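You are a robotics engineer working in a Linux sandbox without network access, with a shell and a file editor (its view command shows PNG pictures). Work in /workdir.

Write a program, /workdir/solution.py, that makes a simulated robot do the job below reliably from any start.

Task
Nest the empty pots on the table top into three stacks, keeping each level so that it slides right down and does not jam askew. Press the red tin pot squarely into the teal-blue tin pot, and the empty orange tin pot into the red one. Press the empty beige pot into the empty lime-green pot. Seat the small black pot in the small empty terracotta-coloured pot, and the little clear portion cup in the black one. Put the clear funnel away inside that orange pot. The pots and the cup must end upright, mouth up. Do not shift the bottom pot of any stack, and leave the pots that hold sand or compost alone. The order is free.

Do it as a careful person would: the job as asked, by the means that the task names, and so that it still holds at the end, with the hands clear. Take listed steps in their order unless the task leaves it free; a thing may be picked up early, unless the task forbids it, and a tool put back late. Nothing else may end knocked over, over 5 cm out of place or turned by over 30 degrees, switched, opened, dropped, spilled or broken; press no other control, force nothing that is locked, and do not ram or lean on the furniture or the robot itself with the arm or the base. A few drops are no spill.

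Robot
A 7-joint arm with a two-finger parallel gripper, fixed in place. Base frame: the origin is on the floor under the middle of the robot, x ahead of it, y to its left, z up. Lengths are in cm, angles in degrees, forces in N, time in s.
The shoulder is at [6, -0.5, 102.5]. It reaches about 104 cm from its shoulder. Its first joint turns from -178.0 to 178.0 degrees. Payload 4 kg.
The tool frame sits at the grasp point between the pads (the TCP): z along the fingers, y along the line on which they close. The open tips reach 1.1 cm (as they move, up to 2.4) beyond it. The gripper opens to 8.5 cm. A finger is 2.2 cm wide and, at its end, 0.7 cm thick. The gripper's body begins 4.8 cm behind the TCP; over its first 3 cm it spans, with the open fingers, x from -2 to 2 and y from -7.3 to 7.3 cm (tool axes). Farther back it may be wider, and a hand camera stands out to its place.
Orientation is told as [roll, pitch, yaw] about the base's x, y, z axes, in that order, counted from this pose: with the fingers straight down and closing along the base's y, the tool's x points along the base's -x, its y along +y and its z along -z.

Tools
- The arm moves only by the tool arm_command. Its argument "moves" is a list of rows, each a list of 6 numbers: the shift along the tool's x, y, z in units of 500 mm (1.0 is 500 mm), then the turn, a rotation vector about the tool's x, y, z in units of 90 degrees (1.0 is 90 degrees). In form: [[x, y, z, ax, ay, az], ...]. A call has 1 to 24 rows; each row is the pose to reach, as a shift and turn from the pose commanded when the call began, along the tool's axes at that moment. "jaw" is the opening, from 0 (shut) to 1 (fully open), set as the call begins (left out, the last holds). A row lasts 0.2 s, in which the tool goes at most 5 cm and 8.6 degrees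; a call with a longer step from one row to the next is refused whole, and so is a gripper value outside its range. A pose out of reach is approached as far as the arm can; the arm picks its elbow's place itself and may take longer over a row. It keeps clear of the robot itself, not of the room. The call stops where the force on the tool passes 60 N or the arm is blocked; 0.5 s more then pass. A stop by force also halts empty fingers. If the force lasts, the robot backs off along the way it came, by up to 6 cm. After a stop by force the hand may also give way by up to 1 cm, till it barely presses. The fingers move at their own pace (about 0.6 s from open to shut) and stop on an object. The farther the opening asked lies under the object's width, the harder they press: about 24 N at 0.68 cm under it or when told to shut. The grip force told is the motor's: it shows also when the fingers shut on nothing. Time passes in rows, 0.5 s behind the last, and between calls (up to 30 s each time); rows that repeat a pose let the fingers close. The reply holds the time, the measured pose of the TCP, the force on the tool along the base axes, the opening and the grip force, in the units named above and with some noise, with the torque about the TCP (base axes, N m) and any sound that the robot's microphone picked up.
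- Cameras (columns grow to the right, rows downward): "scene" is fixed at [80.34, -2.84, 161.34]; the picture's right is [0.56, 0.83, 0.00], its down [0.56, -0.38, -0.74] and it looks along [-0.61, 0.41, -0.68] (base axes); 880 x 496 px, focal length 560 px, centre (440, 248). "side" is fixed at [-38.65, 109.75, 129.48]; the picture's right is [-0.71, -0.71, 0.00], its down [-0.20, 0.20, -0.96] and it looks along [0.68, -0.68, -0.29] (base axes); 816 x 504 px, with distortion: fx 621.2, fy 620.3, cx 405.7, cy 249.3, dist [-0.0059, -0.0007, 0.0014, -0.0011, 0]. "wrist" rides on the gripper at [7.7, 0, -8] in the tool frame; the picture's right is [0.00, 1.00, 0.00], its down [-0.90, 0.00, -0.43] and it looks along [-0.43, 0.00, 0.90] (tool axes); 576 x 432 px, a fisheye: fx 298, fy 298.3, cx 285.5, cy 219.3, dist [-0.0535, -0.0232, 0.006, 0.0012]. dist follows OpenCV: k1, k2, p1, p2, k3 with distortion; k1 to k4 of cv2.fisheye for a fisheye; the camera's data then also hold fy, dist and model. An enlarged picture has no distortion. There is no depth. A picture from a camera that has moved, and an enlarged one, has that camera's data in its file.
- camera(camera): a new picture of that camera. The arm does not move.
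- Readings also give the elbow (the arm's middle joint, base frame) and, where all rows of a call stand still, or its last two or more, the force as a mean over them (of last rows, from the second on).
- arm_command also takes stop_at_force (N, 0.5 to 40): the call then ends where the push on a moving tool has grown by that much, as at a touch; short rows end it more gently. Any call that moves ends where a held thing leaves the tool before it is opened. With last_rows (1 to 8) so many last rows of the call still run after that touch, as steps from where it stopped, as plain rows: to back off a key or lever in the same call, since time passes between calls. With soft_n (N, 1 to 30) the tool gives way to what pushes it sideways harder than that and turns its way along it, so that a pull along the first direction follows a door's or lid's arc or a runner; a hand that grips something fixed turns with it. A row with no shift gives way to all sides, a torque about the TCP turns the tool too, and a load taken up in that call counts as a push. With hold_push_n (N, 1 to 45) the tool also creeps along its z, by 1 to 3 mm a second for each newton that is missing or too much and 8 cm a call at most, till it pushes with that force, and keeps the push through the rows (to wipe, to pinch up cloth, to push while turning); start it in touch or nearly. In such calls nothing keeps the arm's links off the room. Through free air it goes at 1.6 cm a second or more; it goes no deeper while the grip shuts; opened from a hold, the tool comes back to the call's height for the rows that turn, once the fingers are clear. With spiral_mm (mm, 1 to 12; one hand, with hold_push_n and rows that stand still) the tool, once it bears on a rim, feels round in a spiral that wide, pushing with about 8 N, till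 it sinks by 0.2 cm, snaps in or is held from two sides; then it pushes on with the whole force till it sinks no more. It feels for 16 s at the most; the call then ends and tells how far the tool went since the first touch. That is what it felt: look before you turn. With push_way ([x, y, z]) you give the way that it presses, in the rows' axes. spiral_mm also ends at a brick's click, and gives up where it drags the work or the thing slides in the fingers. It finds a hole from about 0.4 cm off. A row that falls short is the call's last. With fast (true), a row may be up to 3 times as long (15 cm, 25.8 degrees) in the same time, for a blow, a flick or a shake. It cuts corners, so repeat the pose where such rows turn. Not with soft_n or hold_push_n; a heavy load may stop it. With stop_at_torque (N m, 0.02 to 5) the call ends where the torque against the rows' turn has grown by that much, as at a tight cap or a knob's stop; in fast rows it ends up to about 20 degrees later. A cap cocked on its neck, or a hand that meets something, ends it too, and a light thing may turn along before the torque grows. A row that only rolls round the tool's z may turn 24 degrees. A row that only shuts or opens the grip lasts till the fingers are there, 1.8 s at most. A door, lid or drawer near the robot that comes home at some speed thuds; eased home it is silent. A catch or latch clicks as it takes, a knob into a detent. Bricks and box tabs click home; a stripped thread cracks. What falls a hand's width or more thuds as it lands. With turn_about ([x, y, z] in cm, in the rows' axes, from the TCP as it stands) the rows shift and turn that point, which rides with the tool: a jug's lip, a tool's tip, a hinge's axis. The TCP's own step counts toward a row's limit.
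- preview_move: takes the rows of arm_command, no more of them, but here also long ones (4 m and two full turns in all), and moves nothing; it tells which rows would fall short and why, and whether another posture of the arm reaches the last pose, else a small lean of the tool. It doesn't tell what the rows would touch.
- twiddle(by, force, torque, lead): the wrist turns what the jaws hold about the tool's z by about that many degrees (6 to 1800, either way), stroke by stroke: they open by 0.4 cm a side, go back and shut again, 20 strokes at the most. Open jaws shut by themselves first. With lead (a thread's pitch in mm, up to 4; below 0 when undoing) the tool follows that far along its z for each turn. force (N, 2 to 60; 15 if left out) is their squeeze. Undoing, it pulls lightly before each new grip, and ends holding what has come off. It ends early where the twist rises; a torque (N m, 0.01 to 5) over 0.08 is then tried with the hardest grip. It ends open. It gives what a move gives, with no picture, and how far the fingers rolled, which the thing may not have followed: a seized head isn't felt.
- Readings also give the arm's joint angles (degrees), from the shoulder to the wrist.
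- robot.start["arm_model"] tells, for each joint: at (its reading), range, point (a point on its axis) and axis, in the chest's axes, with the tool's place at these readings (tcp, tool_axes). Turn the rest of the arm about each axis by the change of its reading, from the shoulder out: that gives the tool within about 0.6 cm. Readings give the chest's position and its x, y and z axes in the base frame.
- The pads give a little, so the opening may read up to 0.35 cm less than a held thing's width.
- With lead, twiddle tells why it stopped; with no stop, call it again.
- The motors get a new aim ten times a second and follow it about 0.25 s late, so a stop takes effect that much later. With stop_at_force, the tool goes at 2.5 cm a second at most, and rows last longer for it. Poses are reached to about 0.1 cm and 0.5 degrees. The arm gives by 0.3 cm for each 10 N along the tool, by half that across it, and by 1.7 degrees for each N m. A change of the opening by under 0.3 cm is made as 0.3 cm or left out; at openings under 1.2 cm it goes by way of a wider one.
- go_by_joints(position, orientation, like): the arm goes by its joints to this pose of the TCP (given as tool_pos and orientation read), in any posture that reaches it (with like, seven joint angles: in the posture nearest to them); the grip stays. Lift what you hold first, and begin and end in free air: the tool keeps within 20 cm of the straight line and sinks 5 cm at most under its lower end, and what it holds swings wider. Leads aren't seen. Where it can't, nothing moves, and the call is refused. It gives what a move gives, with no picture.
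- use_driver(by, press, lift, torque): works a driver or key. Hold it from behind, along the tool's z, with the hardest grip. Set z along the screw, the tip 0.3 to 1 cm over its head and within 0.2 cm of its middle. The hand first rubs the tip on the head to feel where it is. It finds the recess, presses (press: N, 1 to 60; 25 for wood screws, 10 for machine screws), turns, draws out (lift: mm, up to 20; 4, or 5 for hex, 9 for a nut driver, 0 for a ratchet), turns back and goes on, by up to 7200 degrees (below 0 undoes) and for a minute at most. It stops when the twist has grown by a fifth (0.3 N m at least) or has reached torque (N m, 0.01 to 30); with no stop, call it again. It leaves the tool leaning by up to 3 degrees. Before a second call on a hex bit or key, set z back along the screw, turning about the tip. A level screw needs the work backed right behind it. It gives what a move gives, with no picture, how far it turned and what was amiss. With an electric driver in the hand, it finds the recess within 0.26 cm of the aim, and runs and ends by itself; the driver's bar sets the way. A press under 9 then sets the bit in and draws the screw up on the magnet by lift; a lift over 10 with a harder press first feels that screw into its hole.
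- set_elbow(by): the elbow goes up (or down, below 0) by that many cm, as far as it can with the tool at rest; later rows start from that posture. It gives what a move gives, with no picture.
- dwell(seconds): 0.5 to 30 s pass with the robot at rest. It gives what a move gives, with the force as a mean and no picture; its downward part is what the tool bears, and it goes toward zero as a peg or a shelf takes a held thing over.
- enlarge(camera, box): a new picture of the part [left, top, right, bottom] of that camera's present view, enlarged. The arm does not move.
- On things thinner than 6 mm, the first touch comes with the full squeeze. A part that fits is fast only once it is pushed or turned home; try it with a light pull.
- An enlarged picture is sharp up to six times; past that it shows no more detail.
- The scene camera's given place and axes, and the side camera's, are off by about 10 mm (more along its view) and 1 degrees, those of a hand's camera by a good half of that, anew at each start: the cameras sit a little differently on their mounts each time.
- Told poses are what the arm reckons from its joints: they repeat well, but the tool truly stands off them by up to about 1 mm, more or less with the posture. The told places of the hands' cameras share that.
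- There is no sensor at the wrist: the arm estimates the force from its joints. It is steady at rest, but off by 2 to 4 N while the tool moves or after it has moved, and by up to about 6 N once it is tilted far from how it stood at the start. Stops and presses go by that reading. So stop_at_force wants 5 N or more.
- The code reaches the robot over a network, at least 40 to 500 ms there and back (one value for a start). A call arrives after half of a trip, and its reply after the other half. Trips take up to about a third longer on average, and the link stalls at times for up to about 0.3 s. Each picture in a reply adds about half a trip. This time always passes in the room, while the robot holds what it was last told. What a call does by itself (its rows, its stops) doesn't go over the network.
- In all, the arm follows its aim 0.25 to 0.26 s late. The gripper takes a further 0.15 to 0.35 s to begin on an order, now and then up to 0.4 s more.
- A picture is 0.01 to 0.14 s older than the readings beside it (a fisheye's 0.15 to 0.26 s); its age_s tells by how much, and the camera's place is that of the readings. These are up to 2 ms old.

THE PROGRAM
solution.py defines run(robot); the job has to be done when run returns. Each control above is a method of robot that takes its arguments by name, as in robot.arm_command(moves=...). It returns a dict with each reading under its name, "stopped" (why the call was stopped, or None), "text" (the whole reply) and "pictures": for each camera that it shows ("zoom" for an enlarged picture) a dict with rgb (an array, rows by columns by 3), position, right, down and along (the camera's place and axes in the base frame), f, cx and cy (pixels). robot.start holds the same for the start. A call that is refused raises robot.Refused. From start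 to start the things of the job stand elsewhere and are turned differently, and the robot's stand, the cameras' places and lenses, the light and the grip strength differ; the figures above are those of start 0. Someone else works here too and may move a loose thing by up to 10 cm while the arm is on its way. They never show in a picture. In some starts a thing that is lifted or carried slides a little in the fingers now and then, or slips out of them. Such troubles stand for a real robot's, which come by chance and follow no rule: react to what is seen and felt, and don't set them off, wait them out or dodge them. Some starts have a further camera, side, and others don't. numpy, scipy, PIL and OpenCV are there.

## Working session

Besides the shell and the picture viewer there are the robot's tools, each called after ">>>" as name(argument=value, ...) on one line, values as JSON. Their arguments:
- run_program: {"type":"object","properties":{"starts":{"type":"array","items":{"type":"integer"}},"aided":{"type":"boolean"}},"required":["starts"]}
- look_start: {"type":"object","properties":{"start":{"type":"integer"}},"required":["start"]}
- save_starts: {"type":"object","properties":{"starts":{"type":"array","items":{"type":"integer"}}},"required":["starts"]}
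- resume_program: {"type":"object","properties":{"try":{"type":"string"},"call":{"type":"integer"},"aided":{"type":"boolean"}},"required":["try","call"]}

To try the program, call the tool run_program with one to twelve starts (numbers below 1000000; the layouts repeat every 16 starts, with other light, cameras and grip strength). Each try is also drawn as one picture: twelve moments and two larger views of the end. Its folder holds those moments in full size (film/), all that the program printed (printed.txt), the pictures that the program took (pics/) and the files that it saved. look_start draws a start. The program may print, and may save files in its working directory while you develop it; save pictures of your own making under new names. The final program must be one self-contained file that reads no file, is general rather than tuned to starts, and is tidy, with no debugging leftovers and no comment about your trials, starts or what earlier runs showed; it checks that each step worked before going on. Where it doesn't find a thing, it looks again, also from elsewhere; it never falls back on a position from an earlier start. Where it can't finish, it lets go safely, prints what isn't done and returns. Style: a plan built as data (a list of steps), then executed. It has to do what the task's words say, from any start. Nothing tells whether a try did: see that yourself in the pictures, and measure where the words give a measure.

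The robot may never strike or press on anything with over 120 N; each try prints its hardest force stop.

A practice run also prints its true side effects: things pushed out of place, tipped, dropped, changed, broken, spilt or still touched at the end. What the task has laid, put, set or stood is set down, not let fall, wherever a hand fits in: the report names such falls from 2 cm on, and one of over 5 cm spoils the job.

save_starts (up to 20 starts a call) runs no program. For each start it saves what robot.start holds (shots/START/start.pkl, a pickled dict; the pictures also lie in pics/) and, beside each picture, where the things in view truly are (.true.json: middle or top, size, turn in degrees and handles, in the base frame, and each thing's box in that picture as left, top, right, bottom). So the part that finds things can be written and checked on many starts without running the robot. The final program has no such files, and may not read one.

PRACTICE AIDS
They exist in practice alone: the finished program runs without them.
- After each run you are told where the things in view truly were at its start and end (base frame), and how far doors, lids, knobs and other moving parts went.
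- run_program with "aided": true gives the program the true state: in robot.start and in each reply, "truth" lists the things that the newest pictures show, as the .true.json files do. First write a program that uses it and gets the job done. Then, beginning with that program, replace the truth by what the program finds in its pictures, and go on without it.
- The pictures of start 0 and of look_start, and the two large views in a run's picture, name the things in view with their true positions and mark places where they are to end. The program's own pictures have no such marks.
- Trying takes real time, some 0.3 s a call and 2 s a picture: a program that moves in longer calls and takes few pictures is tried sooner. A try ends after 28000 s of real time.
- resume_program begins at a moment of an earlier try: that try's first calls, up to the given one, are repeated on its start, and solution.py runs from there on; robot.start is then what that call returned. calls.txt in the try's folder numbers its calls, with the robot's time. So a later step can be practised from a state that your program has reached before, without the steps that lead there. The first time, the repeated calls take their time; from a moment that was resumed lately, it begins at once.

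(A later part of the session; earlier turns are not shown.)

```bash
cd /workdir && cat src/30_vision.py
```

```text
# ------------------------------------------------------------------ pictures

def hand_hulls(opening):
    """Corner points, in the tool frame, of the parts of the hand that hide things."""
    half, tip = opening / 2, tip_reach(opening)
    finger = [(half - 0.2, tip + 0.2), (half + 1.6, tip + 0.2), (half - 0.2, tip - 4.5),
              (half + 1.6, tip - 4.5)]
    linkage = [(half - 0.2, tip - 3.6), (half + 3.2, tip - 3.8), (7.3, -6.0), (0.3, -6.8)]
    parts = [(1.25, finger), (1.9, linkage), (3.0, [(0, -6.2), (4.5, -6.2), (0, -7), (4.5, -7)])]
    return [np.array([(x, side * y, z) for x in (-width, width) for y, z in corners])
            for width, corners in parts for side in (-1, 1)]


def sample(image, uv):
    """The image's values at these pixels; zero outside it."""
    flat = uv.reshape(-1, 2).astype(np.float32)
    padded = np.pad(flat, ((0, -len(flat) % 512), (0, 0))).reshape(-1, 512, 2)
    values = cv2.remap(image, padded, None, cv2.INTER_LINEAR)
    return values.reshape((-1,) + image.shape[2:])[:len(flat)].reshape(uv.shape[:-1] + image.shape[2:])


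def edge_field(image):
    """Colour edges as (strength squared, and that times the cosine and sine of twice their normal)."""
    gx, gy = (cv2.Sobel(image, cv2.CV_32F, *order) / 8 for order in ((1, 0), (0, 1)))
    return np.dstack([(gx * gx + gy * gy).sum(2), (gx * gx - gy * gy).sum(2), (2 * gx * gy).sum(2)])


class View:
    """A picture with its camera."""

    def __init__(self, picture):
        u, _, vt = np.linalg.svd(np.array([picture[k] for k in ("right", "down", "along")], float).T)
        self.told = self.pose = make_pose(picture["position"], u @ vt)
        self.focal = np.array([picture["f"], picture.get("fy", picture["f"])])
        self.centre = np.array([picture["cx"], picture["cy"]])
        self.fisheye = picture["dist"] if picture.get("model") == "fisheye" else None
        rgb = picture["rgb"].astype(np.float32) / 255
        self.lab = cv2.cvtColor(rgb, cv2.COLOR_RGB2Lab)
        self.hsv = cv2.cvtColor(cv2.blur(rgb, (3, 3)), cv2.COLOR_RGB2HSV)
        self.clear = np.pad(np.ones(np.array(rgb.shape[:2]) - 6, np.float32), 3)
        if self.fisheye is not None:
            rows, columns = np.indices(rgb.shape[:2])
            self.clear *= np.hypot(columns - self.centre[0], rows - self.centre[1]) < self.focal[0]
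        self._edges, self._colours = {}, {}

    @property
    def eye(self):
        return self.pose[:3, 3]

    def project(self, points, camera=None):
        camera = self.pose if camera is None else camera
        q = (points - camera[:3, 3]) @ camera[:3, :3]
        if self.fisheye is None:
            return q[..., :2] / np.maximum(q[..., 2:], 0.1) * self.focal + self.centre
        r = np.maximum(np.hypot(q[..., 0], q[..., 1]), 1e-9)
        angle = np.minimum(np.arctan2(r, q[..., 2]), 1.4)
        bent = angle * np.polyval([*self.fisheye[::-1], 1], angle ** 2)
        return q[..., :2] * (bent / r)[..., None] * self.focal + self.centre

    def hide(self, points):
        """Leave out the part of the picture that a body with these corner points covers."""
        pixels = np.clip(self.project(points), -5000, 5000).astype(np.int32)
        hull = cv2.convexHull(pixels)
        cv2.fillConvexPoly(self.clear, hull, 0)
        cv2.polylines(self.clear, [hull], True, 0, 7)

    def pixels_per_cm(self, point):
        return self.focal[0] / norm(point - self.eye)

    def coloured(self, name):
        """1 where the picture has this thing's colour."""
        if name not in self._colours:
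            hue, saturation, value = COLOURS[name]
            h, s, v = cv2.split(self.hsv)
            self._colours[name] = (((h - hue[0]) % 360 <= hue[1] - hue[0])
                                   & (saturation[0] <= s) & (s <= saturation[1])
                                   & (value[0] <= v) & (v <= value[1])).astype(np.float32)
        return self._colours[name]

    def edges(self, uv, normals, blur):
        """The colour's slope across and along lines with these normals."""
        blur = max(0.7, round(2 * blur) / 2)
        if blur not in self._edges:
            self._edges[blur] = edge_field(cv2.GaussianBlur(self.lab, None, blur)) * blur
        field = sample(self._edges[blur], uv)
        nx, ny = normals[..., 0], normals[..., 1]
        turned_part = field[..., 1] * (nx * nx - ny * ny) + field[..., 2] * 2 * nx * ny
        return (np.sqrt(np.maximum(field[..., 0] + sign * turned_part, 0) / 2) for sign in (1, -1))


# ------------------------------------------------- finding things on a level

class Chart:
    """A square of the table, drawn from straight above."""

    def __init__(self, middle, half, cell):
        self.cell = cell
        steps = np.arange(-half, half + cell / 2, cell)
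        self.xy = np.dstack(np.meshgrid(middle[0] + steps, middle[1] + steps))

    def _cast(self, view, height):
        """For the cells at this height: their pixels, how well they are seen, and their colours."""
        points = np.dstack([self.xy, np.full(self.xy.shape[:2], height)])
        uv = view.project(points).astype(np.float32)
        rays = view.eye - points
        steep = np.maximum(rays[..., 2], 0) ** 2 / (rays ** 2).sum(2)
        seen = cv2.erode(cv2.remap(view.clear, uv, None, cv2.INTER_NEAREST), None) * steep
        blur = max(0.6, 0.35 * self.cell * view.focal[0] / max(view.eye[2] - height, 5))
        lab = cv2.remap(cv2.GaussianBlur(view.lab, None, blur), uv, None, cv2.INTER_LINEAR)
        return uv, seen.astype(np.float32), lab

    def _smooth(self, image, width):
        return cv2.GaussianBlur(image, None, width / self.cell)

    def rings(self, views, name, radius, height, spread=0.3):
        """For each cell, from 0 to 1: how much it looks like the middle of this thing's rim."""
        total = 0
        for view in views:
            uv, seen, lab = self._cast(view, height)
            field = edge_field(lab)
            colour = cv2.remap(view.coloured(name), uv, None, cv2.INTER_LINEAR)
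            layers = np.dstack([np.ones_like(seen), field[..., 1:] / (field[..., :1] + 4), colour])
            total = total + layers * seen[..., None]
        seen, way_cos, way_sin, colour = cv2.split(total)
        reach = math.ceil((radius + 2 * spread) / self.cell)
        y, x = np.mgrid[-reach:reach + 1, -reach:reach + 1] * self.cell
        r, angle = np.hypot(x, y), 2 * np.arctan2(y, x)
        ring, disc = np.exp(-0.5 * ((r - radius) / spread) ** 2), r < 0.85 * radius

        def mean(image, kernel, signs=1):
            return cv2.filter2D(image, -1, kernel * signs / kernel.sum(), borderType=cv2.BORDER_CONSTANT)

        edge = mean(way_cos, ring, np.cos(angle)) + mean(way_sin, ring, np.sin(angle))
        filled = mean(colour, disc) / (mean(seen, disc) + 0.05)
        return np.maximum(edge, 0) / (mean(seen, ring) + 0.15) * filled

    def bluish(self, views, height):
        """How much bluer each cell is than the pale table around it, as clear plastic is."""
        total = weight = 0
        for view in views:
            _, seen, lab = self._cast(view, height)
            light, a, b = cv2.split(lab)
            seen *= cv2.erode(((light > 35) & (abs(a) < 10) & (abs(b - 7) < 18)).astype(np.uint8), None)
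            around = self._smooth(b * seen, 3) / (self._smooth(seen, 3) + 1e-3)
            total, weight = total + np.clip(around - b, -4, 4) * seen, weight + seen
        return self._smooth(total, 0.9) / (self._smooth(weight, 0.9) + 0.1 * len(views))

    def free_space(self, views, height):
        """For each cell: its distance from all that hides the bare table at this height."""
        votes = 0
        for view in views:
            _, seen, lab = self._cast(view, height)
            pale = (seen > 0.3) & (lab[..., 0] > 45) & (np.hypot(lab[..., 1], lab[..., 2]) < 30)
            if pale.any():
                votes = votes + pale * (norm(lab[..., 1:] - np.median(lab[pale, 1:], 0), axis=2) < 11)
        bare = cv2.medianBlur((votes + np.zeros(self.xy.shape[:2]) >= 2).astype(np.uint8), 5)
        return cv2.distanceTransform(np.pad(bare[1:-1, 1:-1], 1), cv2.DIST_L2, 5) * self.cell

    def read(self, image, points):
        return sample(image, (points[..., :2] - self.xy[0, 0]) / self.cell)

    def peaks(self, scores, apart, least, count):
        """The best cells as (score, xy), this far apart."""
        scores, found = scores.copy(), []
        while len(found) < count and scores.max() > least:
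            row, column = np.unravel_index(scores.argmax(), scores.shape)
            found.append((scores[row, column], self.xy[row, column]))
            cv2.circle(scores, (int(column), int(row)), int(apart / self.cell), 0, -1)
        return found


# --------------------------------------------------------- fitting outlines

@dataclass
class Outline:
    """Points of a body that show as edges, in its own frame; a thin band has two edges."""
    points: np.ndarray
    outward: np.ndarray     # across the edge, square to the line of sight
    tangents: np.ndarray
    half_width: np.ndarray
    weights: np.ndarray     # of the outer and the inner edge

    def __add__(self, other):
        return Outline(*(np.concatenate([getattr(self, k), getattr(other, k)]) for k in vars(self)))


def band_outline(eye, radius, height, width, weights, count=72):
    """A round bead of this width, given by the circle through its middle."""
    angles = np.arange(count) * 360 / count
    points, tangents = heading(angles) * radius + UP * height, heading(angles + 90)
    outward = unit(np.cross(points - eye, tangents)) * math.copysign(1, eye[2] - height)
    return Outline(points, outward, tangents, np.full(count, width / 2), np.ones((count, 2)) * weights)


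def side_outline(eye, low, high, count):
    """The two sides of a cone between the circles low and high, each (height, radius)."""
    slope = (high[1] - low[1]) / (high[0] - low[0])
    grazing = (low[1] + slope * (eye[2] - low[0])) / max(math.hypot(eye[0], eye[1]), 1e-6)
    count = count if abs(grazing) < 0.95 else 0
    turn = math.degrees(math.acos(np.clip(grazing, -1, 1)))
    out = heading(azimuth(eye) + np.repeat([turn, -turn], count))
    t = np.tile((np.arange(count) + 0.5) / max(count, 1), 2)[:, None]
    return Outline(out * (low[1] + t * (high[1] - low[1])) + UP * (low[0] + t * (high[0] - low[0])),
                   unit(out - slope * UP), unit(UP + slope * out), np.zeros(2 * count),
                   np.full((2 * count, 2), 0.5))


def outline(name, eye):
    """What a camera at this point of the body's frame sees of its edges."""
    if name == "funnel":
        mouth, shoulder, neck, tip = FUNNEL_PROFILE
        return (band_outline(eye, mouth[1] - 0.1, 0.1, 0.2, 0.5, 36)
                + side_outline(eye, shoulder, neck, 10) + side_outline(eye, neck, tip, 8)
                + band_outline(eye, tip[1], tip[0], 0.0, 0.5, 6))
    shape = SHAPES[name]
    weights = (0.5, 0.5) if name == "cup" else (0.65, 0.35)
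    return band_outline(eye, shape.radius - shape.rim / 2, 0.0, shape.rim, weights)


class Trace:
    """A body's outline in a view, for one pose or for many that lie near each other."""

    def __init__(self, view, name, poses, blur):
        poses = np.asarray(poses).reshape(-1, 4, 4)
        middle = poses[len(poses) // 2]
        self.view, self.name = view, name
        self.line = line = outline(name, transform(inv(middle), view.eye))
        self.blur = blur * view.pixels_per_cm(middle[:3, 3])
        self.uv = view.project(transform(poses, line.points))
        way, outward = ((view.project(transform(middle, line.points + 0.05 * direction))
                         - self.uv[len(poses) // 2]) / 0.05 for direction in (line.tangents, line.outward))
        normals = unit(way)[:, ::-1] * [1, -1]
        scale = (normals * outward).sum(1, keepdims=True)
        self.normals, self.scale = normals * np.sign(scale), np.abs(scale) + 1e-6
        self.visible = sample(view.clear, self.uv) > 0.99

    def _pixels(self, shift):
        return self.uv + self.normals * self.scale * shift

    def _response(self, shift, measure):
        """A measure of the edges under the outline, when this is moved outward by shift (cm)."""
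        total = 0
        for sign, weights in zip((1, -1), self.line.weights.T):
            uv = self._pixels(shift + sign * self.line.half_width[:, None])
            total = total + weights * measure(*self.view.edges(uv, self.normals, self.blur))
        inside = sample(self.view.coloured(self.name), self._pixels(shift - 0.25))
        return total * (0.3 + 0.7 * inside)

    def agreement(self):
        """For each pose: how many visible points lie on an edge with the right colour inside."""
        agree = self._response(0, lambda across, along: (across - along) / (across + along + 1.0))
        return (agree * self.visible).sum(1)

    def matches(self, reach):
        """The best edges within reach (cm): body points, pixels, normals (in cm) and weights."""
        shifts = np.linspace(-reach, reach, 25)
        strength = self._response(shifts[:, None, None],
                                  lambda across, along: np.sqrt(np.maximum(across - along, 0)))
        strength *= 1 - 0.3 * (shifts[:, None] / reach) ** 2
        best = np.clip(strength.argmax(0), 1, len(shifts) - 2)
        before, peak, after = (np.take_along_axis(strength, best[None] + k, 0)[0] for k in (-1, 0, 1))
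        part = np.clip(0.5 * (after - before) / np.maximum(2 * peak - before - after, 1e-6), -1, 1)
        pixels = self._pixels((shifts[best] + part * (shifts[1] - shifts[0]))[:, None])[0]
        keep = self.visible[0] & (peak >= np.maximum(before, after))
        return (self.line.points[keep], pixels[keep], (self.normals / self.scale)[keep],
                (peak / (peak + 1.5))[keep])


def support(views, name, poses, blur=0.05):
    """For each pose: the share of its visible outline that the views bear out."""
    traces = [Trace(view, name, poses, blur) for view in views]
    return sum(t.agreement() for t in traces) / (sum(t.visible.sum(1) for t in traces) + 8)


def best_shift(views, name, pose, half, step):
    """The best level shift of this pose on a grid, as (support, pose)."""
    steps = np.arange(-half, half + step / 2, step)
    poses = np.array([moved(pose, (x, y, 0)) for x in steps for y in steps])
    scores = support(views, name, poses, step / 3)
    return scores.max(), poses[scores.argmax()]


def best_fit(fits):
    return max(fits, key=lambda fit: fit[0])


def nudged(pose, change):
    """The pose after a shift (cm) along the base's axes and a turn (degrees) about its origin."""
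    turn = Rotation.from_rotvec(change[3:], degrees=True).as_matrix()
    return make_pose(pose[:3, 3] + change[:3], turn @ pose[:3, :3])


def fit_outlines(sightings, model, spreads, reaches):
    """Fit parameters, expected within spreads of zero, to the edges of (view, name) sightings.

    model(parameters, view, name) gives the camera's pose and the body's.
    """
    values = np.zeros(len(spreads))
    for reach in reaches:
        found = []
        for view, name in sightings:
            view.pose, pose = model(values, view, name)
            found.append((view, name, *Trace(view, name, pose, reach / 10).matches(reach)))

        def errors(trial):
            parts = [0.06 * trial / spreads]
            for view, name, points, pixels, normals, weights in found:
                camera, pose = model(trial, view, name)
                misses = view.project(transform(pose, points), camera) - pixels
                parts.append(weights * (misses * normals).sum(1))
            return np.concatenate(parts)

        values = least_squares(errors, values, loss="cauchy", f_scale=reach / 6, x_scale=spreads,
                               max_nfev=12).x
    return values


def refined(views, name, pose, freedom, reach):
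    """The pose fitted to the views, as (support, pose); freedom is the spread of each nudge."""
    free = np.flatnonzero(freedom)

    def model(values, view=views[0], _=name):
        return view.pose, nudged(pose, values @ np.eye(6)[free])

    reaches = [r for r in (1.3, 0.8, 0.5, 0.3, 0.2) if r <= reach]
    values = fit_outlines([(view, name) for view in views], model, np.array(freedom)[free], reaches)
    fitted = model(values)[1]
    return support(views, name, fitted)[0], fitted
```

```bash
cd /workdir && cat src/40_world.py
```

```text
# ------------------------------------------------------- what stands where

POTS = [name for name in SHAPES if name != "cup"]
LANDMARKS = ("teal", "red", "lime")
# Each view of the survey: the camera's place and its target, as (distance, azimuth from the
# pots' side of the robot), and the turn of the picture.
SURVEY = (((45, -28), (45, -24), -80), ((61, -30), (61, -24), -35), ((48, -6), (62, -6), -80),
          ((66, -4), (66, -4), 0), ((51, 0), (41, 0), 0), ((48, 8), (62, 8), 80),
          ((45, 28), (45, 24), 80), ((61, 30), (61, 24), 35), ((64, 16), (66, 16), 0))
SURVEY_HEIGHT = 45.0
REACH = 88.0            # from the shoulder; the hand cannot work at things farther out
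STRAY = 13.0            # how far from its last place a thing is sought first


def enough_support(name):
    return 0.3 if name in POTS else 0.22


class World:
    """The table, the terrariums and the things of the job, as the wrist camera finds them.

    A pot's pose is that of its mouth's middle.  The funnel's z runs from its mouth to its spout.
    """

    def __init__(self, robot, arm):
        self.robot, self.arm = robot, arm
        self.camera = inv(arm.pose) @ View(robot.start["pictures"]["wrist"]).told
        self.mount = np.eye(4)      # how the camera truly sits, against what is told
        self.table = self.middle = None
        self.overview = []
        self.jars = []
        self.poses = {}
        self.within = {}            # for each thing put away: the pot that it is in
        self.lost = set()           # things that may not be where they were last seen
        self.held = self.hold = None    # the thing in the hand, and its pose in the tool frame

    # ---- the model

    def resting(self, name, xy):
        """The pose of a thing that stands on the table here."""
        return make_pose((xy[0], xy[1], self.table + (SHAPES[name].height if name in SHAPES else 0)))

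    def lying_funnel(self, xy, yaw):
        axis = heading(yaw) * cos(FUNNEL_REST) - UP * sin(FUNNEL_REST)
        cone = np.array([xy[0], xy[1], self.table + 2.37])
        return make_pose(cone - 1.6 * axis, tool_axes(heading(yaw + 90), axis))

    def stack(self, name):
        """This thing and the pots that it is in."""
        return [name] + (self.stack(self.within[name]) if name in self.within else [])

    def update(self, name, pose):
        if name in self.poses and level_distance(origin(pose), origin(self.poses[name])) > 1.5:
            for lower in self.stack(name)[1:]:
                self.poses[lower][:2, 3] = pose[:2, 3]
        self.poses[name] = pose
        self.lost.discard(name)

    def cylinders(self, skip=()):
        found = [(x, y, radius, self.table + height) for x, y in self.jars for radius, height in JAR_PROFILE]
        for name, pose in self.poses.items():
            if name in skip or name == self.held:
                continue
            if name in SHAPES:
                (x, y, top), radius = origin(pose), SHAPES[name].radius
            else:
                x, y, _ = transform(pose, 2.5 * UP)
                radius, top = 4.0, pose[2, 3] + max(3.0, FUNNEL_LENGTH * pose[2, 2])
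            found.append((x, y, radius + (10 if name in self.lost else 0), top))
        return found

    def room(self):
        """The room for travelling, with what the hand holds."""
        load = placed(self.hold, body_spheres(self.held)) if self.held else None
        return Room(self.cylinders(), self.table + CLUTTER_HEIGHT, self.arm.opening, load)

    def workroom(self, opening, *names):
        """The room for the bare hand while it works at these things."""
        skip = [member for name in names for member in self.stack(name)]
        return Room(self.cylinders(skip), self.table, opening)

    # ---- taking pictures

    def look(self):
        self.arm.rest()
        view = View(self.robot.camera(camera="wrist")["pictures"]["wrist"])
        view.pose = view.told @ self.mount
        for hull in hand_hulls(self.arm.opening):
            view.hide(transform(self.arm.pose, hull))
        return view

    def sight(self, eye, target, spin):
        """The tool's pose with the camera at eye, the target above the fingers and its top toward spin."""
        along = unit(target - eye)
        right = unit(np.cross(along, heading(spin)))
        along = rotation(right, -8) @ along
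        return make_pose(eye, np.stack([right, np.cross(along, right), along], 1)) @ inv(self.camera)

    def look_from(self, poses, scores, room):
        """A view from the best of these poses that the arm gets to; None if there is none."""
        scores = scores + room.comfort(poses)
        for best in np.argsort(-scores)[:4]:
            if scores[best] > -math.inf:
                with contextlib.suppress(StepFailed):
                    self.arm.travel(poses[best], room)
                    return self.look()
        return None

    def look_down(self, eye, target, spin, room):
        """A view from high up, turned as near to spin as the arm allows; None if there is none."""
        parts = np.linspace(0, 1, 6)
        poses = np.array([self.sight(eye, target, azimuth(eye - SHOULDER) + spin * part) for part in parts])
        return self.look_from(poses, 5 * parts, room)

    def look_at(self, target, earlier=(), slant=0):
        """A close view of a point, about this far off the vertical and unlike the earlier ones."""
        room = self.room()
        ways = [UP] + [UP * cos(off) + heading(side) * sin(off)
                       for off in (18, 36) for side in range(0, 360, 40)]
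        poses, costs = [], []
        for way, distance in itertools.product(ways, (24, 31, 39)):
            eye = target + distance * way
            hidden = room.distance(target + np.linspace(5, distance, 12)[:, None] * way, -math.inf).min() < 2
            alike = sum(max(0, 20 + slant - angle_between(way, view.eye - target)) for view in earlier)
            for spin in range(0, 360, 30):
                poses.append(self.sight(eye, target, spin))
                costs.append(distance / 6 + abs(angle_between(way, UP) - slant) / 12 + alike / 6 + 4 * hidden)
        poses = np.array(poses)
        view = self.look_from(poses, -abs(twist(self.arm.pose, poses)) / 150 - costs, room)
        if view is None:
            raise StepFailed("there is no place to look from")
        return view

    # ---- the first survey

    def survey(self):
        """Find the table, the pots and the terrariums, and calibrate the camera."""
        self.find_table()
        self.overview = self.sweep()
        self.table = self.level(self.overview, self.middle, self.table + np.arange(-3, 3.1))[1]
        for name in POTS:
            for xy in self.spots(name, self.overview, self.middle, 55)[:1]:
                self.poses[name] = self.resting(name, xy)
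        self.calibrate(self.overview)
        self.find_jars()
        close = []
        for name in ("red", "orange", "teal"):
            for _ in range(2 * (name in self.poses)):
                close.append(self.look_at(origin(self.poses[name]), close, slant=36))
        self.calibrate(self.overview + close)
        self.find_jars()

    def level(self, views, middle, tables):
        """Of these heights for the table, the one at which the bright pots show best."""
        chart = Chart(middle, 45, 0.45)
        results = []
        for table in tables:
            maps = [chart.rings(views, name, SHAPES[name].radius, table + SHAPES[name].height, 0.4)
                    for name in LANDMARKS]
            scores, places = zip(*(chart.peaks(scores, 0, -1, 1)[0] for scores in maps))
            results.append((sorted(scores)[1], table, np.average(places, 0, np.add(scores, 1e-6) ** 4),
                            sum(scores)))
        return max(results, key=lambda result: result[3])[:3]

    def find_table(self):
        """Look round at the height of the start until the bright pots are in view."""
        start = origin(self.arm.pose)
        room = Room([], start[2] - 4, FULL_OPENING)
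        views = []
        self.arm.unfold()
        for turn in (0, -40, 40, -80, 80):
            angle = azimuth(start - SHOULDER) + turn
            target = around_robot(52, angle, start[2] - 25)
            views += filter(None, [self.look_down(around_robot(54, angle, start[2] + 14), target, 0, room)])
            if len(views) > 1:
                score, self.table, self.middle = self.level(views, target, start[2] - np.arange(24, 46, 1.5))
                if score > 0.35:
                    return
        raise StepFailed("the pots are not to be seen")

    def sweep(self):
        """Views of all the table that is in reach, from above the terrariums."""
        side = azimuth(self.middle - SHOULDER[:2])
        floor = self.table + (CLUTTER_HEIGHT if self.jars else JAR_PROFILE[-1][1] + 2)
        room = Room(self.cylinders(), floor, self.arm.opening)
        views = [self.look_down(around_robot(eye[0], side + eye[1], self.table + SURVEY_HEIGHT),
                                around_robot(target[0], side + target[1], self.table + 3), spin, room)
                 for eye, target, spin in SURVEY]
        return [view for view in views if view]

    def calibrate(self, views):
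        """Fit the camera's mount, the table's height and the pots' places to the rims seen."""
        names = list(self.poses)
        sightings = [(view, name) for view in views for name in names
                     if Trace(view, name, self.poses[name], 0.1).visible.mean() > 0.5
                     and angle_between(view.eye - origin(self.poses[name]), UP) < 45]
        mount = functools.lru_cache(1)(lambda *change: self.mount @ nudged(np.eye(4), np.array(change)))

        def model(values, view, name):
            shift = values[7:].reshape(-1, 2)[names.index(name)]
            return view.told @ mount(*values[:6]), moved(self.poses[name], (*shift, values[6]))

        spreads = np.array([0.5, 0.5, 1.0] + [0.6] * 3 + [2.0] + [1.0, 1.0] * len(names))
        values = fit_outlines(sightings, model, spreads, (1.6, 1.0, 0.6, 0.35, 0.25))
        self.poses = {name: model(values, views[0], name)[1] for name in names}
        self.mount, self.table = mount(*values[:6]), self.table + values[6]
        for view in views:
            view.pose = view.told @ self.mount

    def find_jars(self):
        chart = Chart(self.middle, 66, 0.3)
        scores = chart.rings(self.overview, "terrarium", 11.15, self.table + 7, 0.35)
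        self.jars = [xy for _, xy in chart.peaks(scores, 18, 0.12, 6)]

    # ---- finding a thing

    def spots(self, name, views, middle, half):
        """The places in this square where the thing most likely is, the best first."""
        chart = Chart(middle, half, 0.3)
        if name == "funnel":
            scores = chart.bluish(views, self.table + 2)
        else:
            pose = self.poses[name] if name in self.within else self.resting(name, middle)
            scores = chart.rings(views, name, SHAPES[name].radius - 0.1, pose[2, 3])
        scores *= norm(chart.xy - SHOULDER[:2], axis=2) < REACH
        if name not in self.within:
            for x, y, radius, _ in self.cylinders(skip={name} | self.lost):
                scores *= norm(chart.xy - (x, y), axis=2) > radius + 1
        return [xy for _, xy in chart.peaks(scores, 4, 0.1, 4)]

    def match(self, name, views, pose, half=1.0):
        """The thing's best pose near this one, at the same height, as (support, pose)."""
        pose = best_shift(views, name, pose, half, 0.2)[1]
        turn = 8 if tilt(pose) > 45 else 0
        return refined(views, name, pose, (0.5, 0.5, 0, 0, 0, turn), 0.3)

    def match_at(self, name, views, xy):
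        """The same for a place alone; the funnel may stand there or lie any way round."""
        if name in self.within:
            return self.match(name, views, make_pose((*xy, self.poses[name][2, 3])))
        if name in SHAPES:
            return self.match(name, views, self.resting(name, xy))
        trials = [self.resting(name, xy)] + [self.lying_funnel(xy, yaw) for yaw in range(0, 360, 12)]
        rough = sorted((best_shift(views, name, pose, 2.4, 0.4) for pose in trials), key=lambda fit: -fit[0])
        return best_fit(self.match(name, views, pose, 0.4) for _, pose in rough[:4])

    def track(self, name, views):
        """Update a thing's pose if the views show it at or near its last place."""
        last = self.poses[name]
        score, pose = self.match(name, views, last)
        if score < 1.4 * enough_support(name) and (name in POTS or len(views) > 1):
            places = self.spots(name, views, origin(last), STRAY)[:3]
            score, pose = best_fit([(score, pose)] + [self.match_at(name, views, xy) for xy in places])
        if score >= enough_support(name):
            self.update(name, pose)
        return score >= enough_support(name)

    def inspect(self, name):
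        """Look at the thing's last place from several sides until it is found there or nearby."""
        views = []
        for _ in range(3):
            views.append(self.look_at(origin(self.poses[name]), views))
            if (name in POTS or len(views) > 1) and self.track(name, views):
                return True
        return False

    def locate(self, name):
        """Find a thing afresh: near its last place, else wherever a survey suggests."""
        if name in self.poses and self.inspect(name):
            return
        for renew in (False, True):
            if renew:
                self.overview = self.sweep()
            fits = [self.match_at(name, self.overview, xy)
                    for xy in self.spots(name, self.overview, self.middle, 55)]
            for _, pose in sorted(fits, key=lambda fit: -fit[0])[:3]:
                self.poses[name] = pose
                if self.inspect(name):
                    return
        self.lost.add(name)
        raise StepFailed(f"the {NAMES[name]} is not to be seen")

    def place(self, name):
        """The thing's pose; it is looked for first if that is in doubt."""
        if name in self.lost or name not in self.poses:
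            self.locate(name)
        return self.poses[name].copy()

    def free_fit(self, name, views, pose, rises):
        """The fit of a thing that may stand higher or lower by one of these rises, and askew."""
        rough = best_fit(best_shift(views, name, moved(pose, rise * UP), 0.75, 0.25) for rise in rises)[1]
        return best_fit(refined(views, name, rough, (0.4, 0.4, 0.5, 3, 3, 0), reach) for reach in (0.3, 0.8))

    def measure_held(self, view):
        """Update how the pot lies in the hand; it may have slid or swung."""
        score, pose = self.free_fit(self.held, [view], self.arm.pose @ self.hold, np.arange(-1.5, 0.4, 0.3))
        if score >= enough_support(self.held):
            self.hold = inv(self.arm.pose) @ pose

    def find_within(self, name, target, seat):
        """Look into the target; tells whether the thing is there, near its seat, and notes its pose."""
        mouth = make_pose(origin(seat) if name in POTS else origin(self.poses[target]))
        views = [self.look_at(origin(mouth), slant=36 * (name in POTS))]
        before = self.poses.get(name)
        self.poses[name], self.within[name] = seat, target
        if name in POTS:
            views.append(self.look_at(origin(mouth), views, slant=36))
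            self.track(name, views)
            score, pose = self.free_fit(name, views, self.poses[name], np.arange(-0.6, 3, 0.3))
        else:
            score, pose = best_fit(self.match(name, views, moved(seat, rise * UP), 1.6) for rise in (0, 0.6))
        if score >= enough_support(name):
            self.update(name, pose)
            return True
        del self.within[name]
        self.poses[name] = self.resting(name, origin(seat if before is None else before))
        self.lost.add(name)
        return False

    def bare_table(self):
        """A chart, and for each of its cells how much bare table there is around it."""
        chart = Chart(self.middle, 45, 0.3)
        return chart, chart.free_space(self.overview, self.table)
```

```bash
cd /workdir && cat src/50_job.py; cat dev/wrap.py
```

```text
# -------------------------------------------------------------------- the job

# How far each thing's mouth stands over that of the pot it belongs in, when it is right down.
RISE = {"red": 3.9, "orange": 2.2, "beige": 2.2, "black": 2.3, "cup": -1.7, "funnel": -13.0}
LIFT = 7.0
STANDING_LEAN = 33.0    # let go at this lean, the funnel settles on its mouth
ATTEMPTS = 5


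@dataclass(frozen=True)
class Handling:
    """A way to hold a thing."""
    grips: list             # (tool pose in the thing's frame, cost)
    free: float             # the opening on the way in and out
    holding: float          # the opening that is asked for to hold it
    hover: float            # from how far back the fingers go straight in
    leans: tuple = (0,)     # at which the thing may be put down


def pinching(name, depth):
    grips = [(rim_pinch(SHAPES[name], depth, flip, lean), (lean / 15) ** 2)
             for flip in (1, -1) for lean in (0, -12, 12, -22, 22)]
    return Handling(grips, 2.4 if SHAPES[name].radius > 5 else 2.0, 0.0, depth + 3)


# The fingers are too thick for the gap between the cup and its pot, so they spread inside it.
IN_THE_CUP = Handling([(centred_grip(-1.8, lean, roll), abs(lean) / 20 + abs(roll) / 10)
                       for lean in range(-24, 25, 4) for roll in (0, -5, 5)],
                      0.0, 2.5, 6.5, (0, -5, 5, -10, 10))
ACROSS_THE_FUNNEL = Handling([(funnel_grip(lean), abs(lean - 24) / 15) for lean in (12, 18, 24, 30, 36)],
                             7.6, 5.0, 7.0)
BY_THE_SPOUT = Handling([(centred_grip(FUNNEL_LENGTH - 1.8), 0)], 3.0, 0.0, 5.0)


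@dataclass(frozen=True)
class Step:
    text: str
    action: Callable
    check: Callable
    thing: str
    target: str
    force: float = 0.0


class Job:
    """The actions and checks that the plan is made of."""

    def __init__(self, robot):
        self.arm = Arm(robot)
        self.world = World(robot, self.arm)
        self.handling = None
        self.taken_at = None

    # ---- choosing poses

    def best_pose(self, poses, scores, purpose):
        scores = scores - abs(twist(self.arm.pose, poses)) / 250
        if scores.max() == -math.inf:
            raise StepFailed("the hand has no room " + purpose)
        return poses[scores.argmax()]

    def seat(self, step):
        return make_pose(origin(self.world.poses[step.target]) + RISE[step.thing] * UP)

    def drop(self, step):
        """The way down from over the target's rim to the seat."""
        return (SHAPES[step.thing].height if step.thing in SHAPES else 0) + 1.5 - RISE[step.thing]

    def put_poses(self, step, handling, hold):
        """The tool's poses that seat the thing when it is held like this, with their scores."""
        seats = all_round(self.seat(step))
        poses = np.concatenate([seats @ leaning(lean) @ inv(hold) for lean in handling.leans])
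        room = self.world.workroom(min(handling.free, 2.0) + handling.holding, step.thing, step.target)
        costs = np.repeat(np.abs(handling.leans) / 6, len(seats))
        return poses, room.comfort(poses, moved(poses, self.drop(step) * UP)) - costs

    def pick_pose(self, step, handling):
        """The tool's pose for taking the thing such that it can be seated too."""
        room = self.world.workroom(max(handling.free, handling.holding), step.thing)
        places = all_round(self.world.poses[step.thing])
        poses, scores = [], []
        for grip, cost in handling.grips:
            picks = places @ grip
            poses.append(picks)
            scores.append(room.comfort(picks, backed_off(picks, handling.hover), moved(picks, LIFT * UP))
                          + self.put_poses(step, handling, inv(grip))[1].max() - cost)
        return self.best_pose(np.concatenate(poses), np.concatenate(scores), "to take it")

    def press_pose(self, step, handling):
        """The tool's pose for pressing on the rim, on its high side if it stands askew."""
        place = self.world.poses[step.thing]
        poses = np.concatenate([all_round(make_pose(origin(place))) @ grip for grip, _ in handling.grips])
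        costs = np.repeat([cost for _, cost in handling.grips], len(poses) // len(handling.grips))
        higher = -(origin(poses) - origin(place))[:, :2] @ place[:2, 2]
        poses = moved(poses, higher[:, None] * UP)
        room = self.world.workroom(handling.free, step.thing)
        scores = room.comfort(poses, backed_off(poses, handling.hover)) - costs + 5 * higher
        return self.best_pose(poses, scores, "to press it")

    def standing_poses(self, bare, hold):
        """The tool's poses that stand the funnel on bare table, with their scores."""
        world, (chart, space) = self.world, bare
        height = world.table + FUNNEL_PROFILE[0][1] * sin(STANDING_LEAN)
        room = Room(world.cylinders(skip=["funnel"]), -math.inf, ACROSS_THE_FUNNEL.free)
        all_poses, scores = [np.eye(4)[None]], [[-math.inf]]
        for _, xy in chart.peaks(space, 4, 4.5, 16):
            poses = all_round(make_pose((*xy, height))) @ leaning(STANDING_LEAN) @ inv(hold)
            centres = transform(poses, room.spheres[:, :3])
            clear = (np.maximum(centres[..., 2] - world.table - CLUTTER_HEIGHT, chart.read(space, centres))
                     - room.spheres[:, 3]).min(1)
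            spout = all_round(world.resting("funnel", xy)) @ BY_THE_SPOUT.grips[0][0]
            all_poses.append(poses)
            scores.append(room.comfort(poses, backed_off(poses, LIFT), moved(poses, LIFT * UP))
                          + room.comfort(spout, moved(spout, LIFT * UP)).max()
                          + np.minimum(clear, 2.0) + min(chart.read(space, xy), 8) / 2)
        return np.concatenate(all_poses), np.concatenate(scores)

    # ---- handling

    def hover_over(self, name, handling, choose):
        """Go to just short of the grip that choose() gives; gives that grip in the thing's frame."""
        arm, world = self.arm, self.world
        for again in (False, True, True, True):
            expected = world.place(name)
            grip = inv(expected) @ choose()
            arm.travel(backed_off(expected @ grip, handling.hover), world.room())
            seen = world.track(name, [world.look()])
            if not seen and not again:
                world.lost.add(name)
            elif np.less(pose_gap(expected, world.poses[name]), (1.5, 15)).all():
                return grip
        raise StepFailed("it does not stay in its place")

    def grasp(self, name, handling, choose):
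        arm, world = self.arm, self.world
        self.handling = handling
        arm.set_jaw(handling.free)
        grip = self.hover_over(name, handling, choose)
        expected = world.poses[name]
        arm.go(backed_off(expected @ grip, handling.hover - 1))
        if arm.feel(expected @ grip):
            raise StepFailed("the fingers met something on the way in")
        if name in POTS:
            seen = world.track(name, [world.look()])
            if not seen or pose_gap(expected, world.poses[name])[0] > 0.8:
                raise StepFailed("it is not between the fingers")
        arm.set_jaw(handling.holding)
        self.check_grip()

    def check_grip(self):
        """A grip from outside shows in the opening; one from inside does not."""
        squeezes = self.handling.holding < self.handling.free
        if squeezes and self.arm.opening < self.handling.holding + 0.12:
            raise StepFailed("the fingers are empty")

    def take(self, name, handling, choose):
        arm, world = self.arm, self.world
        self.grasp(name, handling, choose)
        world.held, world.hold = name, inv(arm.pose) @ world.poses[name]
        self.taken_at = arm.pose
        arm.go(moved(arm.pose, LIFT * UP), 1.0)
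        self.check_grip()
        if name in POTS:
            world.measure_held(world.look())

    def sees_target(self, step):
        """Find the target's rim from over it, or else from a little aside."""
        arm, world = self.arm, self.world
        over, room = arm.pose, world.room()
        asides = np.array([moved(over, 7 * heading(side) + 2 * UP) for side in range(0, 360, 72)])
        for pose in [over] + list(asides[room.comfort(asides) > 0]):
            if pose is not over:
                arm.travel(pose, room)
            view = world.look()
            if step.thing in POTS:
                world.measure_held(view)
            view.hide(transform(arm.pose @ world.hold, body_spheres(step.thing)[:, :3]))
            if world.track(step.target, [view]):
                return True
        world.lost.add(step.target)
        return False

    def carry_to(self, step):
        """Bring the thing over its target, level; gives the tool's pose that seats it."""
        arm, world = self.arm, self.world
        for _ in range(3):
            expected = origin(self.seat(step))
            goal = self.best_pose(*self.put_poses(step, self.handling, world.hold), "to put it in")
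            arm.travel(moved(goal, self.drop(step) * UP), world.room())
            self.check_grip()
            if not self.sees_target(step):
                raise StepFailed(f"the {NAMES[step.target]} is not where it was")
            if level_distance(expected, origin(self.seat(step))) < 1.5:
                axes = (goal @ world.hold)[:3, :3]
                if step.thing in POTS:
                    axes = rotation_onto(axes[:, 2], UP) @ axes
                goal = make_pose(origin(self.seat(step)), axes) @ inv(world.hold)
                over = moved(goal, self.drop(step) * UP)
                if pose_gap(arm.pose, over)[0] > 3:
                    arm.travel(over, world.room())
                else:
                    arm.go(over)
                return goal
        raise StepFailed(f"the {NAMES[step.target]} does not stay in its place")

    def lower(self, goal, leeway):
        """Feel the way down to the goal, which must be reached within the leeway."""
        self.arm.feel(goal)
        self.check_grip()
        if self.arm.pose[2, 3] > goal[2, 3] + leeway:
            raise StepFailed("it does not slide down")

    def let_go(self, opening, retreat):
        self.arm.set_jaw(opening)
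        self.world.held = None
        self.arm.go(backed_off(self.arm.pose, retreat), 1.0)

    def leave_in(self, step, opening, retreat):
        self.world.poses[step.thing] = self.seat(step)
        self.world.within[step.thing] = step.target
        self.let_go(opening, retreat)

    # ---- actions

    def nest(self, step):
        """Carry a pot into its target and press it home; if it is in already, press it again."""
        if step.thing in self.world.within:
            handling = pinching(step.thing, 1.4)
            self.grasp(step.thing, handling, lambda: self.press_pose(step, handling))
        else:
            self.world.place(step.target)
            # The outer finger has to stay above the target's rim.
            handling = pinching(step.thing, min(RISE[step.thing] - 0.4, 3.0))
            self.take(step.thing, handling, lambda: self.pick_pose(step, handling))
            self.lower(self.carry_to(step), 1.5)
        self.arm.press_down(step.force)
        self.leave_in(step, 1.8, handling.hover)

    def seat_cup(self, step):
        self.world.place(step.target)
        self.take("cup", IN_THE_CUP, lambda: self.pick_pose(step, IN_THE_CUP))
        self.lower(moved(self.carry_to(step), -0.3 * UP), 1.2)
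        self.leave_in(step, IN_THE_CUP.free, LIFT)

    def stand_funnel(self):
        arm, world, handling = self.arm, self.world, ACROSS_THE_FUNNEL

        def choose():
            poses = np.array([world.poses["funnel"] @ grip for grip, _ in handling.grips])
            room = Room(world.cylinders(skip=["funnel"]), -math.inf, handling.free)
            scores = room.comfort(poses, backed_off(poses, handling.hover), moved(poses, LIFT * UP))
            return self.best_pose(poses, scores - [cost for _, cost in handling.grips], "to take it")

        bare = world.bare_table()
        self.take("funnel", handling, choose)
        goal = self.best_pose(*self.standing_poses(bare, world.hold), "to stand it up")
        arm.travel(moved(goal, LIFT * UP), world.room())
        self.lower(goal, 1.5)
        world.poses["funnel"] = world.resting("funnel", origin(arm.pose @ world.hold))
        self.let_go(handling.free, LIFT)
        world.locate("funnel")

    def put_funnel_away(self, step):
        world = self.world
        world.place(step.target)
        if "funnel" not in world.poses:
            world.overview = world.sweep()
        if tilt(world.place("funnel")) > 45:
            self.stand_funnel()
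        if tilt(world.place("funnel")) > 45:
            raise StepFailed("it does not stand")
        self.take("funnel", BY_THE_SPOUT, lambda: self.pick_pose(step, BY_THE_SPOUT))
        self.lower(moved(self.carry_to(step), -0.2 * UP), 1.5)
        self.leave_in(step, 1.6, self.drop(step) - 2)

    # ---- checks

    def is_in(self, step):
        return self.world.find_within(step.thing, step.target, self.seat(step))

    def is_right_down(self, step):
        if not self.is_in(step):
            return False
        pose = self.world.poses[step.thing]
        return pose[2, 3] < self.seat(step)[2, 3] + 1.0 and tilt(pose) < 5

    # ---- running the plan

    def put_back(self):
        """Set the thing down where it was taken, or else straight below."""
        arm, world = self.arm, self.world
        try:
            seat = max((pose[2, 3] for name, pose in world.poses.items() if name != world.held
                        and level_distance(origin(pose), origin(arm.pose @ world.hold)) < 8), default=0)
            foot = transform(arm.pose @ world.hold, body_spheres(world.held)[:, :3])[:, 2].min()
            arm.go(moved(arm.pose, max(seat + 1.5 - foot, 0) * UP), 1.0)
            arm.travel(moved(self.taken_at, LIFT * UP), world.room())
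            arm.feel(self.taken_at)
        except StepFailed:
            foot = transform(arm.pose @ world.hold, body_spheres(world.held)[:, :3])[:, 2].min()
            arm.feel(moved(arm.pose, (world.table + 0.3 - foot) * UP))

    def recover(self, step):
        """After a failed attempt: set down what is held and draw the hand back."""
        arm, world = self.arm, self.world
        arm.rest(1.0)
        if world.held:
            with contextlib.suppress(StepFailed):
                self.check_grip()
                self.put_back()
            world.poses[world.held] = world.resting(world.held, origin(arm.pose @ world.hold))
            world.held = None
        if self.handling:
            world.lost.add(step.thing)
            arm.set_jaw(min(self.handling.free, arm.opening + 1.5))
            with contextlib.suppress(StepFailed):
                others = Room(world.cylinders(skip=world.lost), world.table + CLUTTER_HEIGHT, arm.opening)
                for _ in range(4):
                    if world.room().margins(arm.pose)[0] > 1 or others.margins(backed_off(arm.pose, 4))[1] < 0:
                        break
                    arm.go(backed_off(arm.pose, 4), 1.0)

    def carry_out(self, step):
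        """Do a step and check it, as often as need be; tells whether it is done."""
        for _ in range(ATTEMPTS):
            self.handling = None
            try:
                slipped = step.thing in self.world.lost and step.target in self.world.poses
                if not (slipped and step.check(self, step)):
                    step.action(self, step)
                    if not step.check(self, step):
                        raise StepFailed("it is not seen to be done")
                return True
            except StepFailed as failure:
                print(f"{step.text}: {failure}")
                self.recover(step)
        return False

    def withdraw(self):
        """Take the hand up and away from everything."""
        arm, world = self.arm, self.world
        out = azimuth(origin(arm.pose) - SHOULDER)
        poses = all_round(make_pose(around_robot(36, out, world.table + 36), HAND_DOWN))
        with contextlib.suppress(StepFailed):
            arm.travel(self.best_pose(poses, world.room().comfort(poses), "to withdraw"), world.room())


PLAN = [
    Step("press the red pot into the teal-blue one", Job.nest, Job.is_right_down, "red", "teal", 18),
    Step("press the orange pot into the red one", Job.nest, Job.is_right_down, "orange", "red", 18),
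    Step("press the beige pot into the lime-green one", Job.nest, Job.is_right_down, "beige", "lime", 18),
    Step("seat the black pot in the terracotta one", Job.nest, Job.is_right_down, "black", "terracotta", 8),
    Step("seat the cup in the black pot", Job.seat_cup, Job.is_in, "cup", "black"),
    Step("put the funnel away in the orange pot", Job.put_funnel_away, Job.is_in, "funnel", "orange"),
]


def run(robot):
    job = Job(robot)
    try:
        job.world.survey()
    except StepFailed as failure:
        print(f"Nothing is done: {failure}")
        return
    undone, unplaced = [], set()
    for step in PLAN:
        if unplaced & {step.thing, step.target} or not job.carry_out(step):
            undone.append(step.text)
            if step.thing not in job.world.within:
                unplaced.add(step.thing)
    job.withdraw()
    print("Not done: " + "; ".join(undone) if undone else "All steps are done.")


# ---- dev wrapper
import pickle,time,traceback
_L=open('log.txt','w'); _J=open('joints.txt','w')
def log(*a): print(*[np.round(x,2).tolist() if isinstance(x,(np.ndarray,float,np.floating)) else x for x in a],file=_L,flush=True)
KIND={'teal':('tin',13.2),'red':('tin',13.4),'orange':('tin',13.2),'lime':('fibre',11.0),'beige':('fibre',10.6),'terracotta':('spare',6.2),'black':('spare',6.2),'cup':('portion',4.2),'funnel':('funnel',None)}
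SHOTS=[]; TAG=['start']; ST={}
def true_of(name,pose,truth=None):
    truth=truth or ST['truth']
    if truth is None: return ''
    c=transform(pose,UP*(-SHAPES[name].height/2 if name in SHAPES else 4.0))
    T=[t for t in truth if t['name'].startswith(KIND[name][0]) and KIND[name][1] in (None,t['size'][2])]
    if not T: return '(no truth)'
    t=min(T,key=lambda t:norm(t['centre']-c))
    return f"err {np.round(c-t['centre'],2).tolist()} tilt {tilt(pose):.1f}/{t['tilt']}"
def wrapm(cls,meth,after=None,before=None):
    f=getattr(cls,meth)
    def g(self,*a,**k):
        TAG.append(meth+':'+','.join(x if isinstance(x,str) else x.thing for x in a if isinstance(x,(str,Step))))
        if before: before(self,*a,**k)
        try: r=f(self,*a,**k)
        finally: TAG.pop()
        if after: after(self,r,*a,**k)
        return r
    setattr(cls,meth,g); return g
def ind(): return f"{ST['time']:6.1f} #{len(SHOTS)-1:<3d}"+' '*len(TAG)
class Spy:
    def __init__(s,robot): s.r=robot; s.start=robot.start; s.Refused=robot.Refused; ST.update(truth=robot.start.get('truth'),time=0)
    def __getattr__(s,k):
        f=getattr(s.r,k)
        def g(**kw):
            r=f(**kw); ST['truth']=r.get('truth'); ST['time']=r.get('time',ST['time'])
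            if k=='camera':
                w=ST['world']; p=r['pictures']['wrist']
                SHOTS.append(dict(tag='/'.join(TAG[1:]),cam='wrist',pose=w.arm.pose,opening=w.arm.opening,truth=r.get('truth'),mount=w.mount,table=w.table,poses=dict(w.poses),held=(w.held,w.hold),jars=list(w.jars),pic={k:(cv2.imencode('.png',v)[1] if k=='rgb' else v) for k,v in p.items()}))
            elif 'time:' in r['text']:
                if k!='dwell':
                    P=ST['world'].arm.__class__.pose.fget(type('X',(),{'reading':r})); wr,el,ro=posture(P[None])
                    print(ST['time'],k,kw.get('by',''),'j',r['joint angles'],'az',round(azimuth(wr[0]-SHOULDER)),'off',np.round(r['elbow']-el[0],1).tolist(),'room',round(ro[0],1),file=_J,flush=True)
                pre=r['text'][:r['text'].index('time:')].strip(); post=[r[k] for k in r if 'sound' in k or 'heard' in k]
                if post or r['stopped'] or (pre and 'changed by as much' not in pre): log(ind(),'!!',k,pre[:130],post or '',r['contact_force'])
            return r
        return g
def _fitlog(self,r,name,*a,**k): ST['fit']=r
wrapm(World,'match',lambda s,r,*a,**k: ST.setdefault('m',[]).append(r[0]))
wrapm(World,'track',lambda s,r,n,v: log(ind(),'track',n,len(v),r,np.array(ST['m'][:1]+sorted(ST['m'][1:])[::-1][:3]),origin(s.poses[n]),true_of(n,s.poses[n])),lambda *a: ST.update(m=[]))
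wrapm(World,'free_fit',lambda s,r,n,v,p,_: log(ind(),'free',n,len(v),r[0],'shift',origin(r[1])-origin(p),true_of(n,r[1])))
wrapm(World,'find_within',lambda s,r,n,t,seat: log(ind(),'within',n,r,np.array(ST['m'][-2:]),'rise',s.poses[n][2,3]-s.poses[t][2,3],'off',level_distance(origin(s.poses[n]),origin(s.poses[t])),true_of(n,s.poses[n])))
wrapm(World,'level',lambda s,r,*a: log(ind(),'level',*r))
wrapm(World,'calibrate',lambda s,r,v: log(ind(),'calibrate',len(v),'table',s.table,'mount',origin(s.mount),Rotation.from_matrix(s.mount[:3,:3]).as_rotvec(degrees=True),*[f"\n           {n} {np.round(origin(p),2).tolist()} {true_of(n,p)}" for n,p in s.poses.items() if len(v)>9]))
wrapm(World,'find_jars',lambda s,r: log(ind(),'jars',np.array(s.jars)))
wrapm(World,'spots',lambda s,r,n,v,m,h: h>20 and n not in POTS and log(ind(),'spots',n,np.array(r)))
for m in ('locate','inspect','sweep','find_table','look_at','measure_held'): wrapm(World,m,None,(lambda m:lambda s,*a,**k: m in('locate','sweep') and log(ind(),m,*a))(m))
def _pose(s,r,poses,scores,why):
    i=np.argmax((poses==r).all((1,2))); log(ind(),'pose',why,'score',scores[i],'of',int(np.isfinite(scores).sum()),'at',origin(r),'tilt',180-tilt(r))
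wrapm(Job,'best_pose',_pose)
def _state(tag):
    def f(s,*a,**k):
        arm=getattr(s,'arm',s); w=ST['world']; l=arm.reading
        log(ind(),tag,'z',l['tool_pos'][2],'F',l['contact_force'],'w',l['gripper_width'],l['finger_force'],true_of(w.held,arm.pose@w.hold) if w.held else '')
    return f
for m in ('grasp','take','carry_to','lower'): wrapm(Job,m,_state(m))
_arr=Arm._arrive
def _arrive(s,poses,*a,**k):
    try: return _arr(s,poses,*a,**k)
    except StepFailed:
        g=poses[-1]; log(ind(),'SHORT',np.array(pose_gap(s.pose,g)),'goal',origin(g),'x',g[:3,0],'z',g[:3,2],'room',posture(g[None])[2],'j',s.reading['joint angles'],'elbow',s.reading['elbow'],posture(g[None])[1],s.reading['text'][:200].replace('\n',' ')); raise
Arm._arrive=_arrive
wrapm(Room,'route',lambda s,r,a,b: r is None and log(ind(),'NOROUTE',origin(a),a[:3,2],origin(b),b[:3,2],*s.margins([a,b])))
wrapm(Arm,'press_down',_state('pressed'))
wrapm(Arm,'set_jaw',lambda s,r,w: 'let_go' in TAG[-1] and _state('opened')(s)); wrapm(Job,'let_go')
for m in ('hover_over','sees_target','stand_funnel','put_back'): wrapm(Job,m)
wrapm(Job,'recover',None,lambda s,st: log(ind(),'RECOVER',traceback.format_exc().strip().splitlines()[-1]))
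wrapm(Job,'carry_out',lambda s,r,st: log(ind(),'==>',r,'cpu',round(time.process_time())),lambda s,st: log(ind(),'== STEP',st.text))
_init=World.__init__
def _i(s,*a): _init(s,*a); ST['world']=s
World.__init__=_i
_run=run
def run(robot):
    try: _run(Spy(robot))
    except Exception: log(traceback.format_exc()); print(traceback.format_exc()[-300:])
    pickle.dump(SHOTS,open('shots.pkl','wb'))
```

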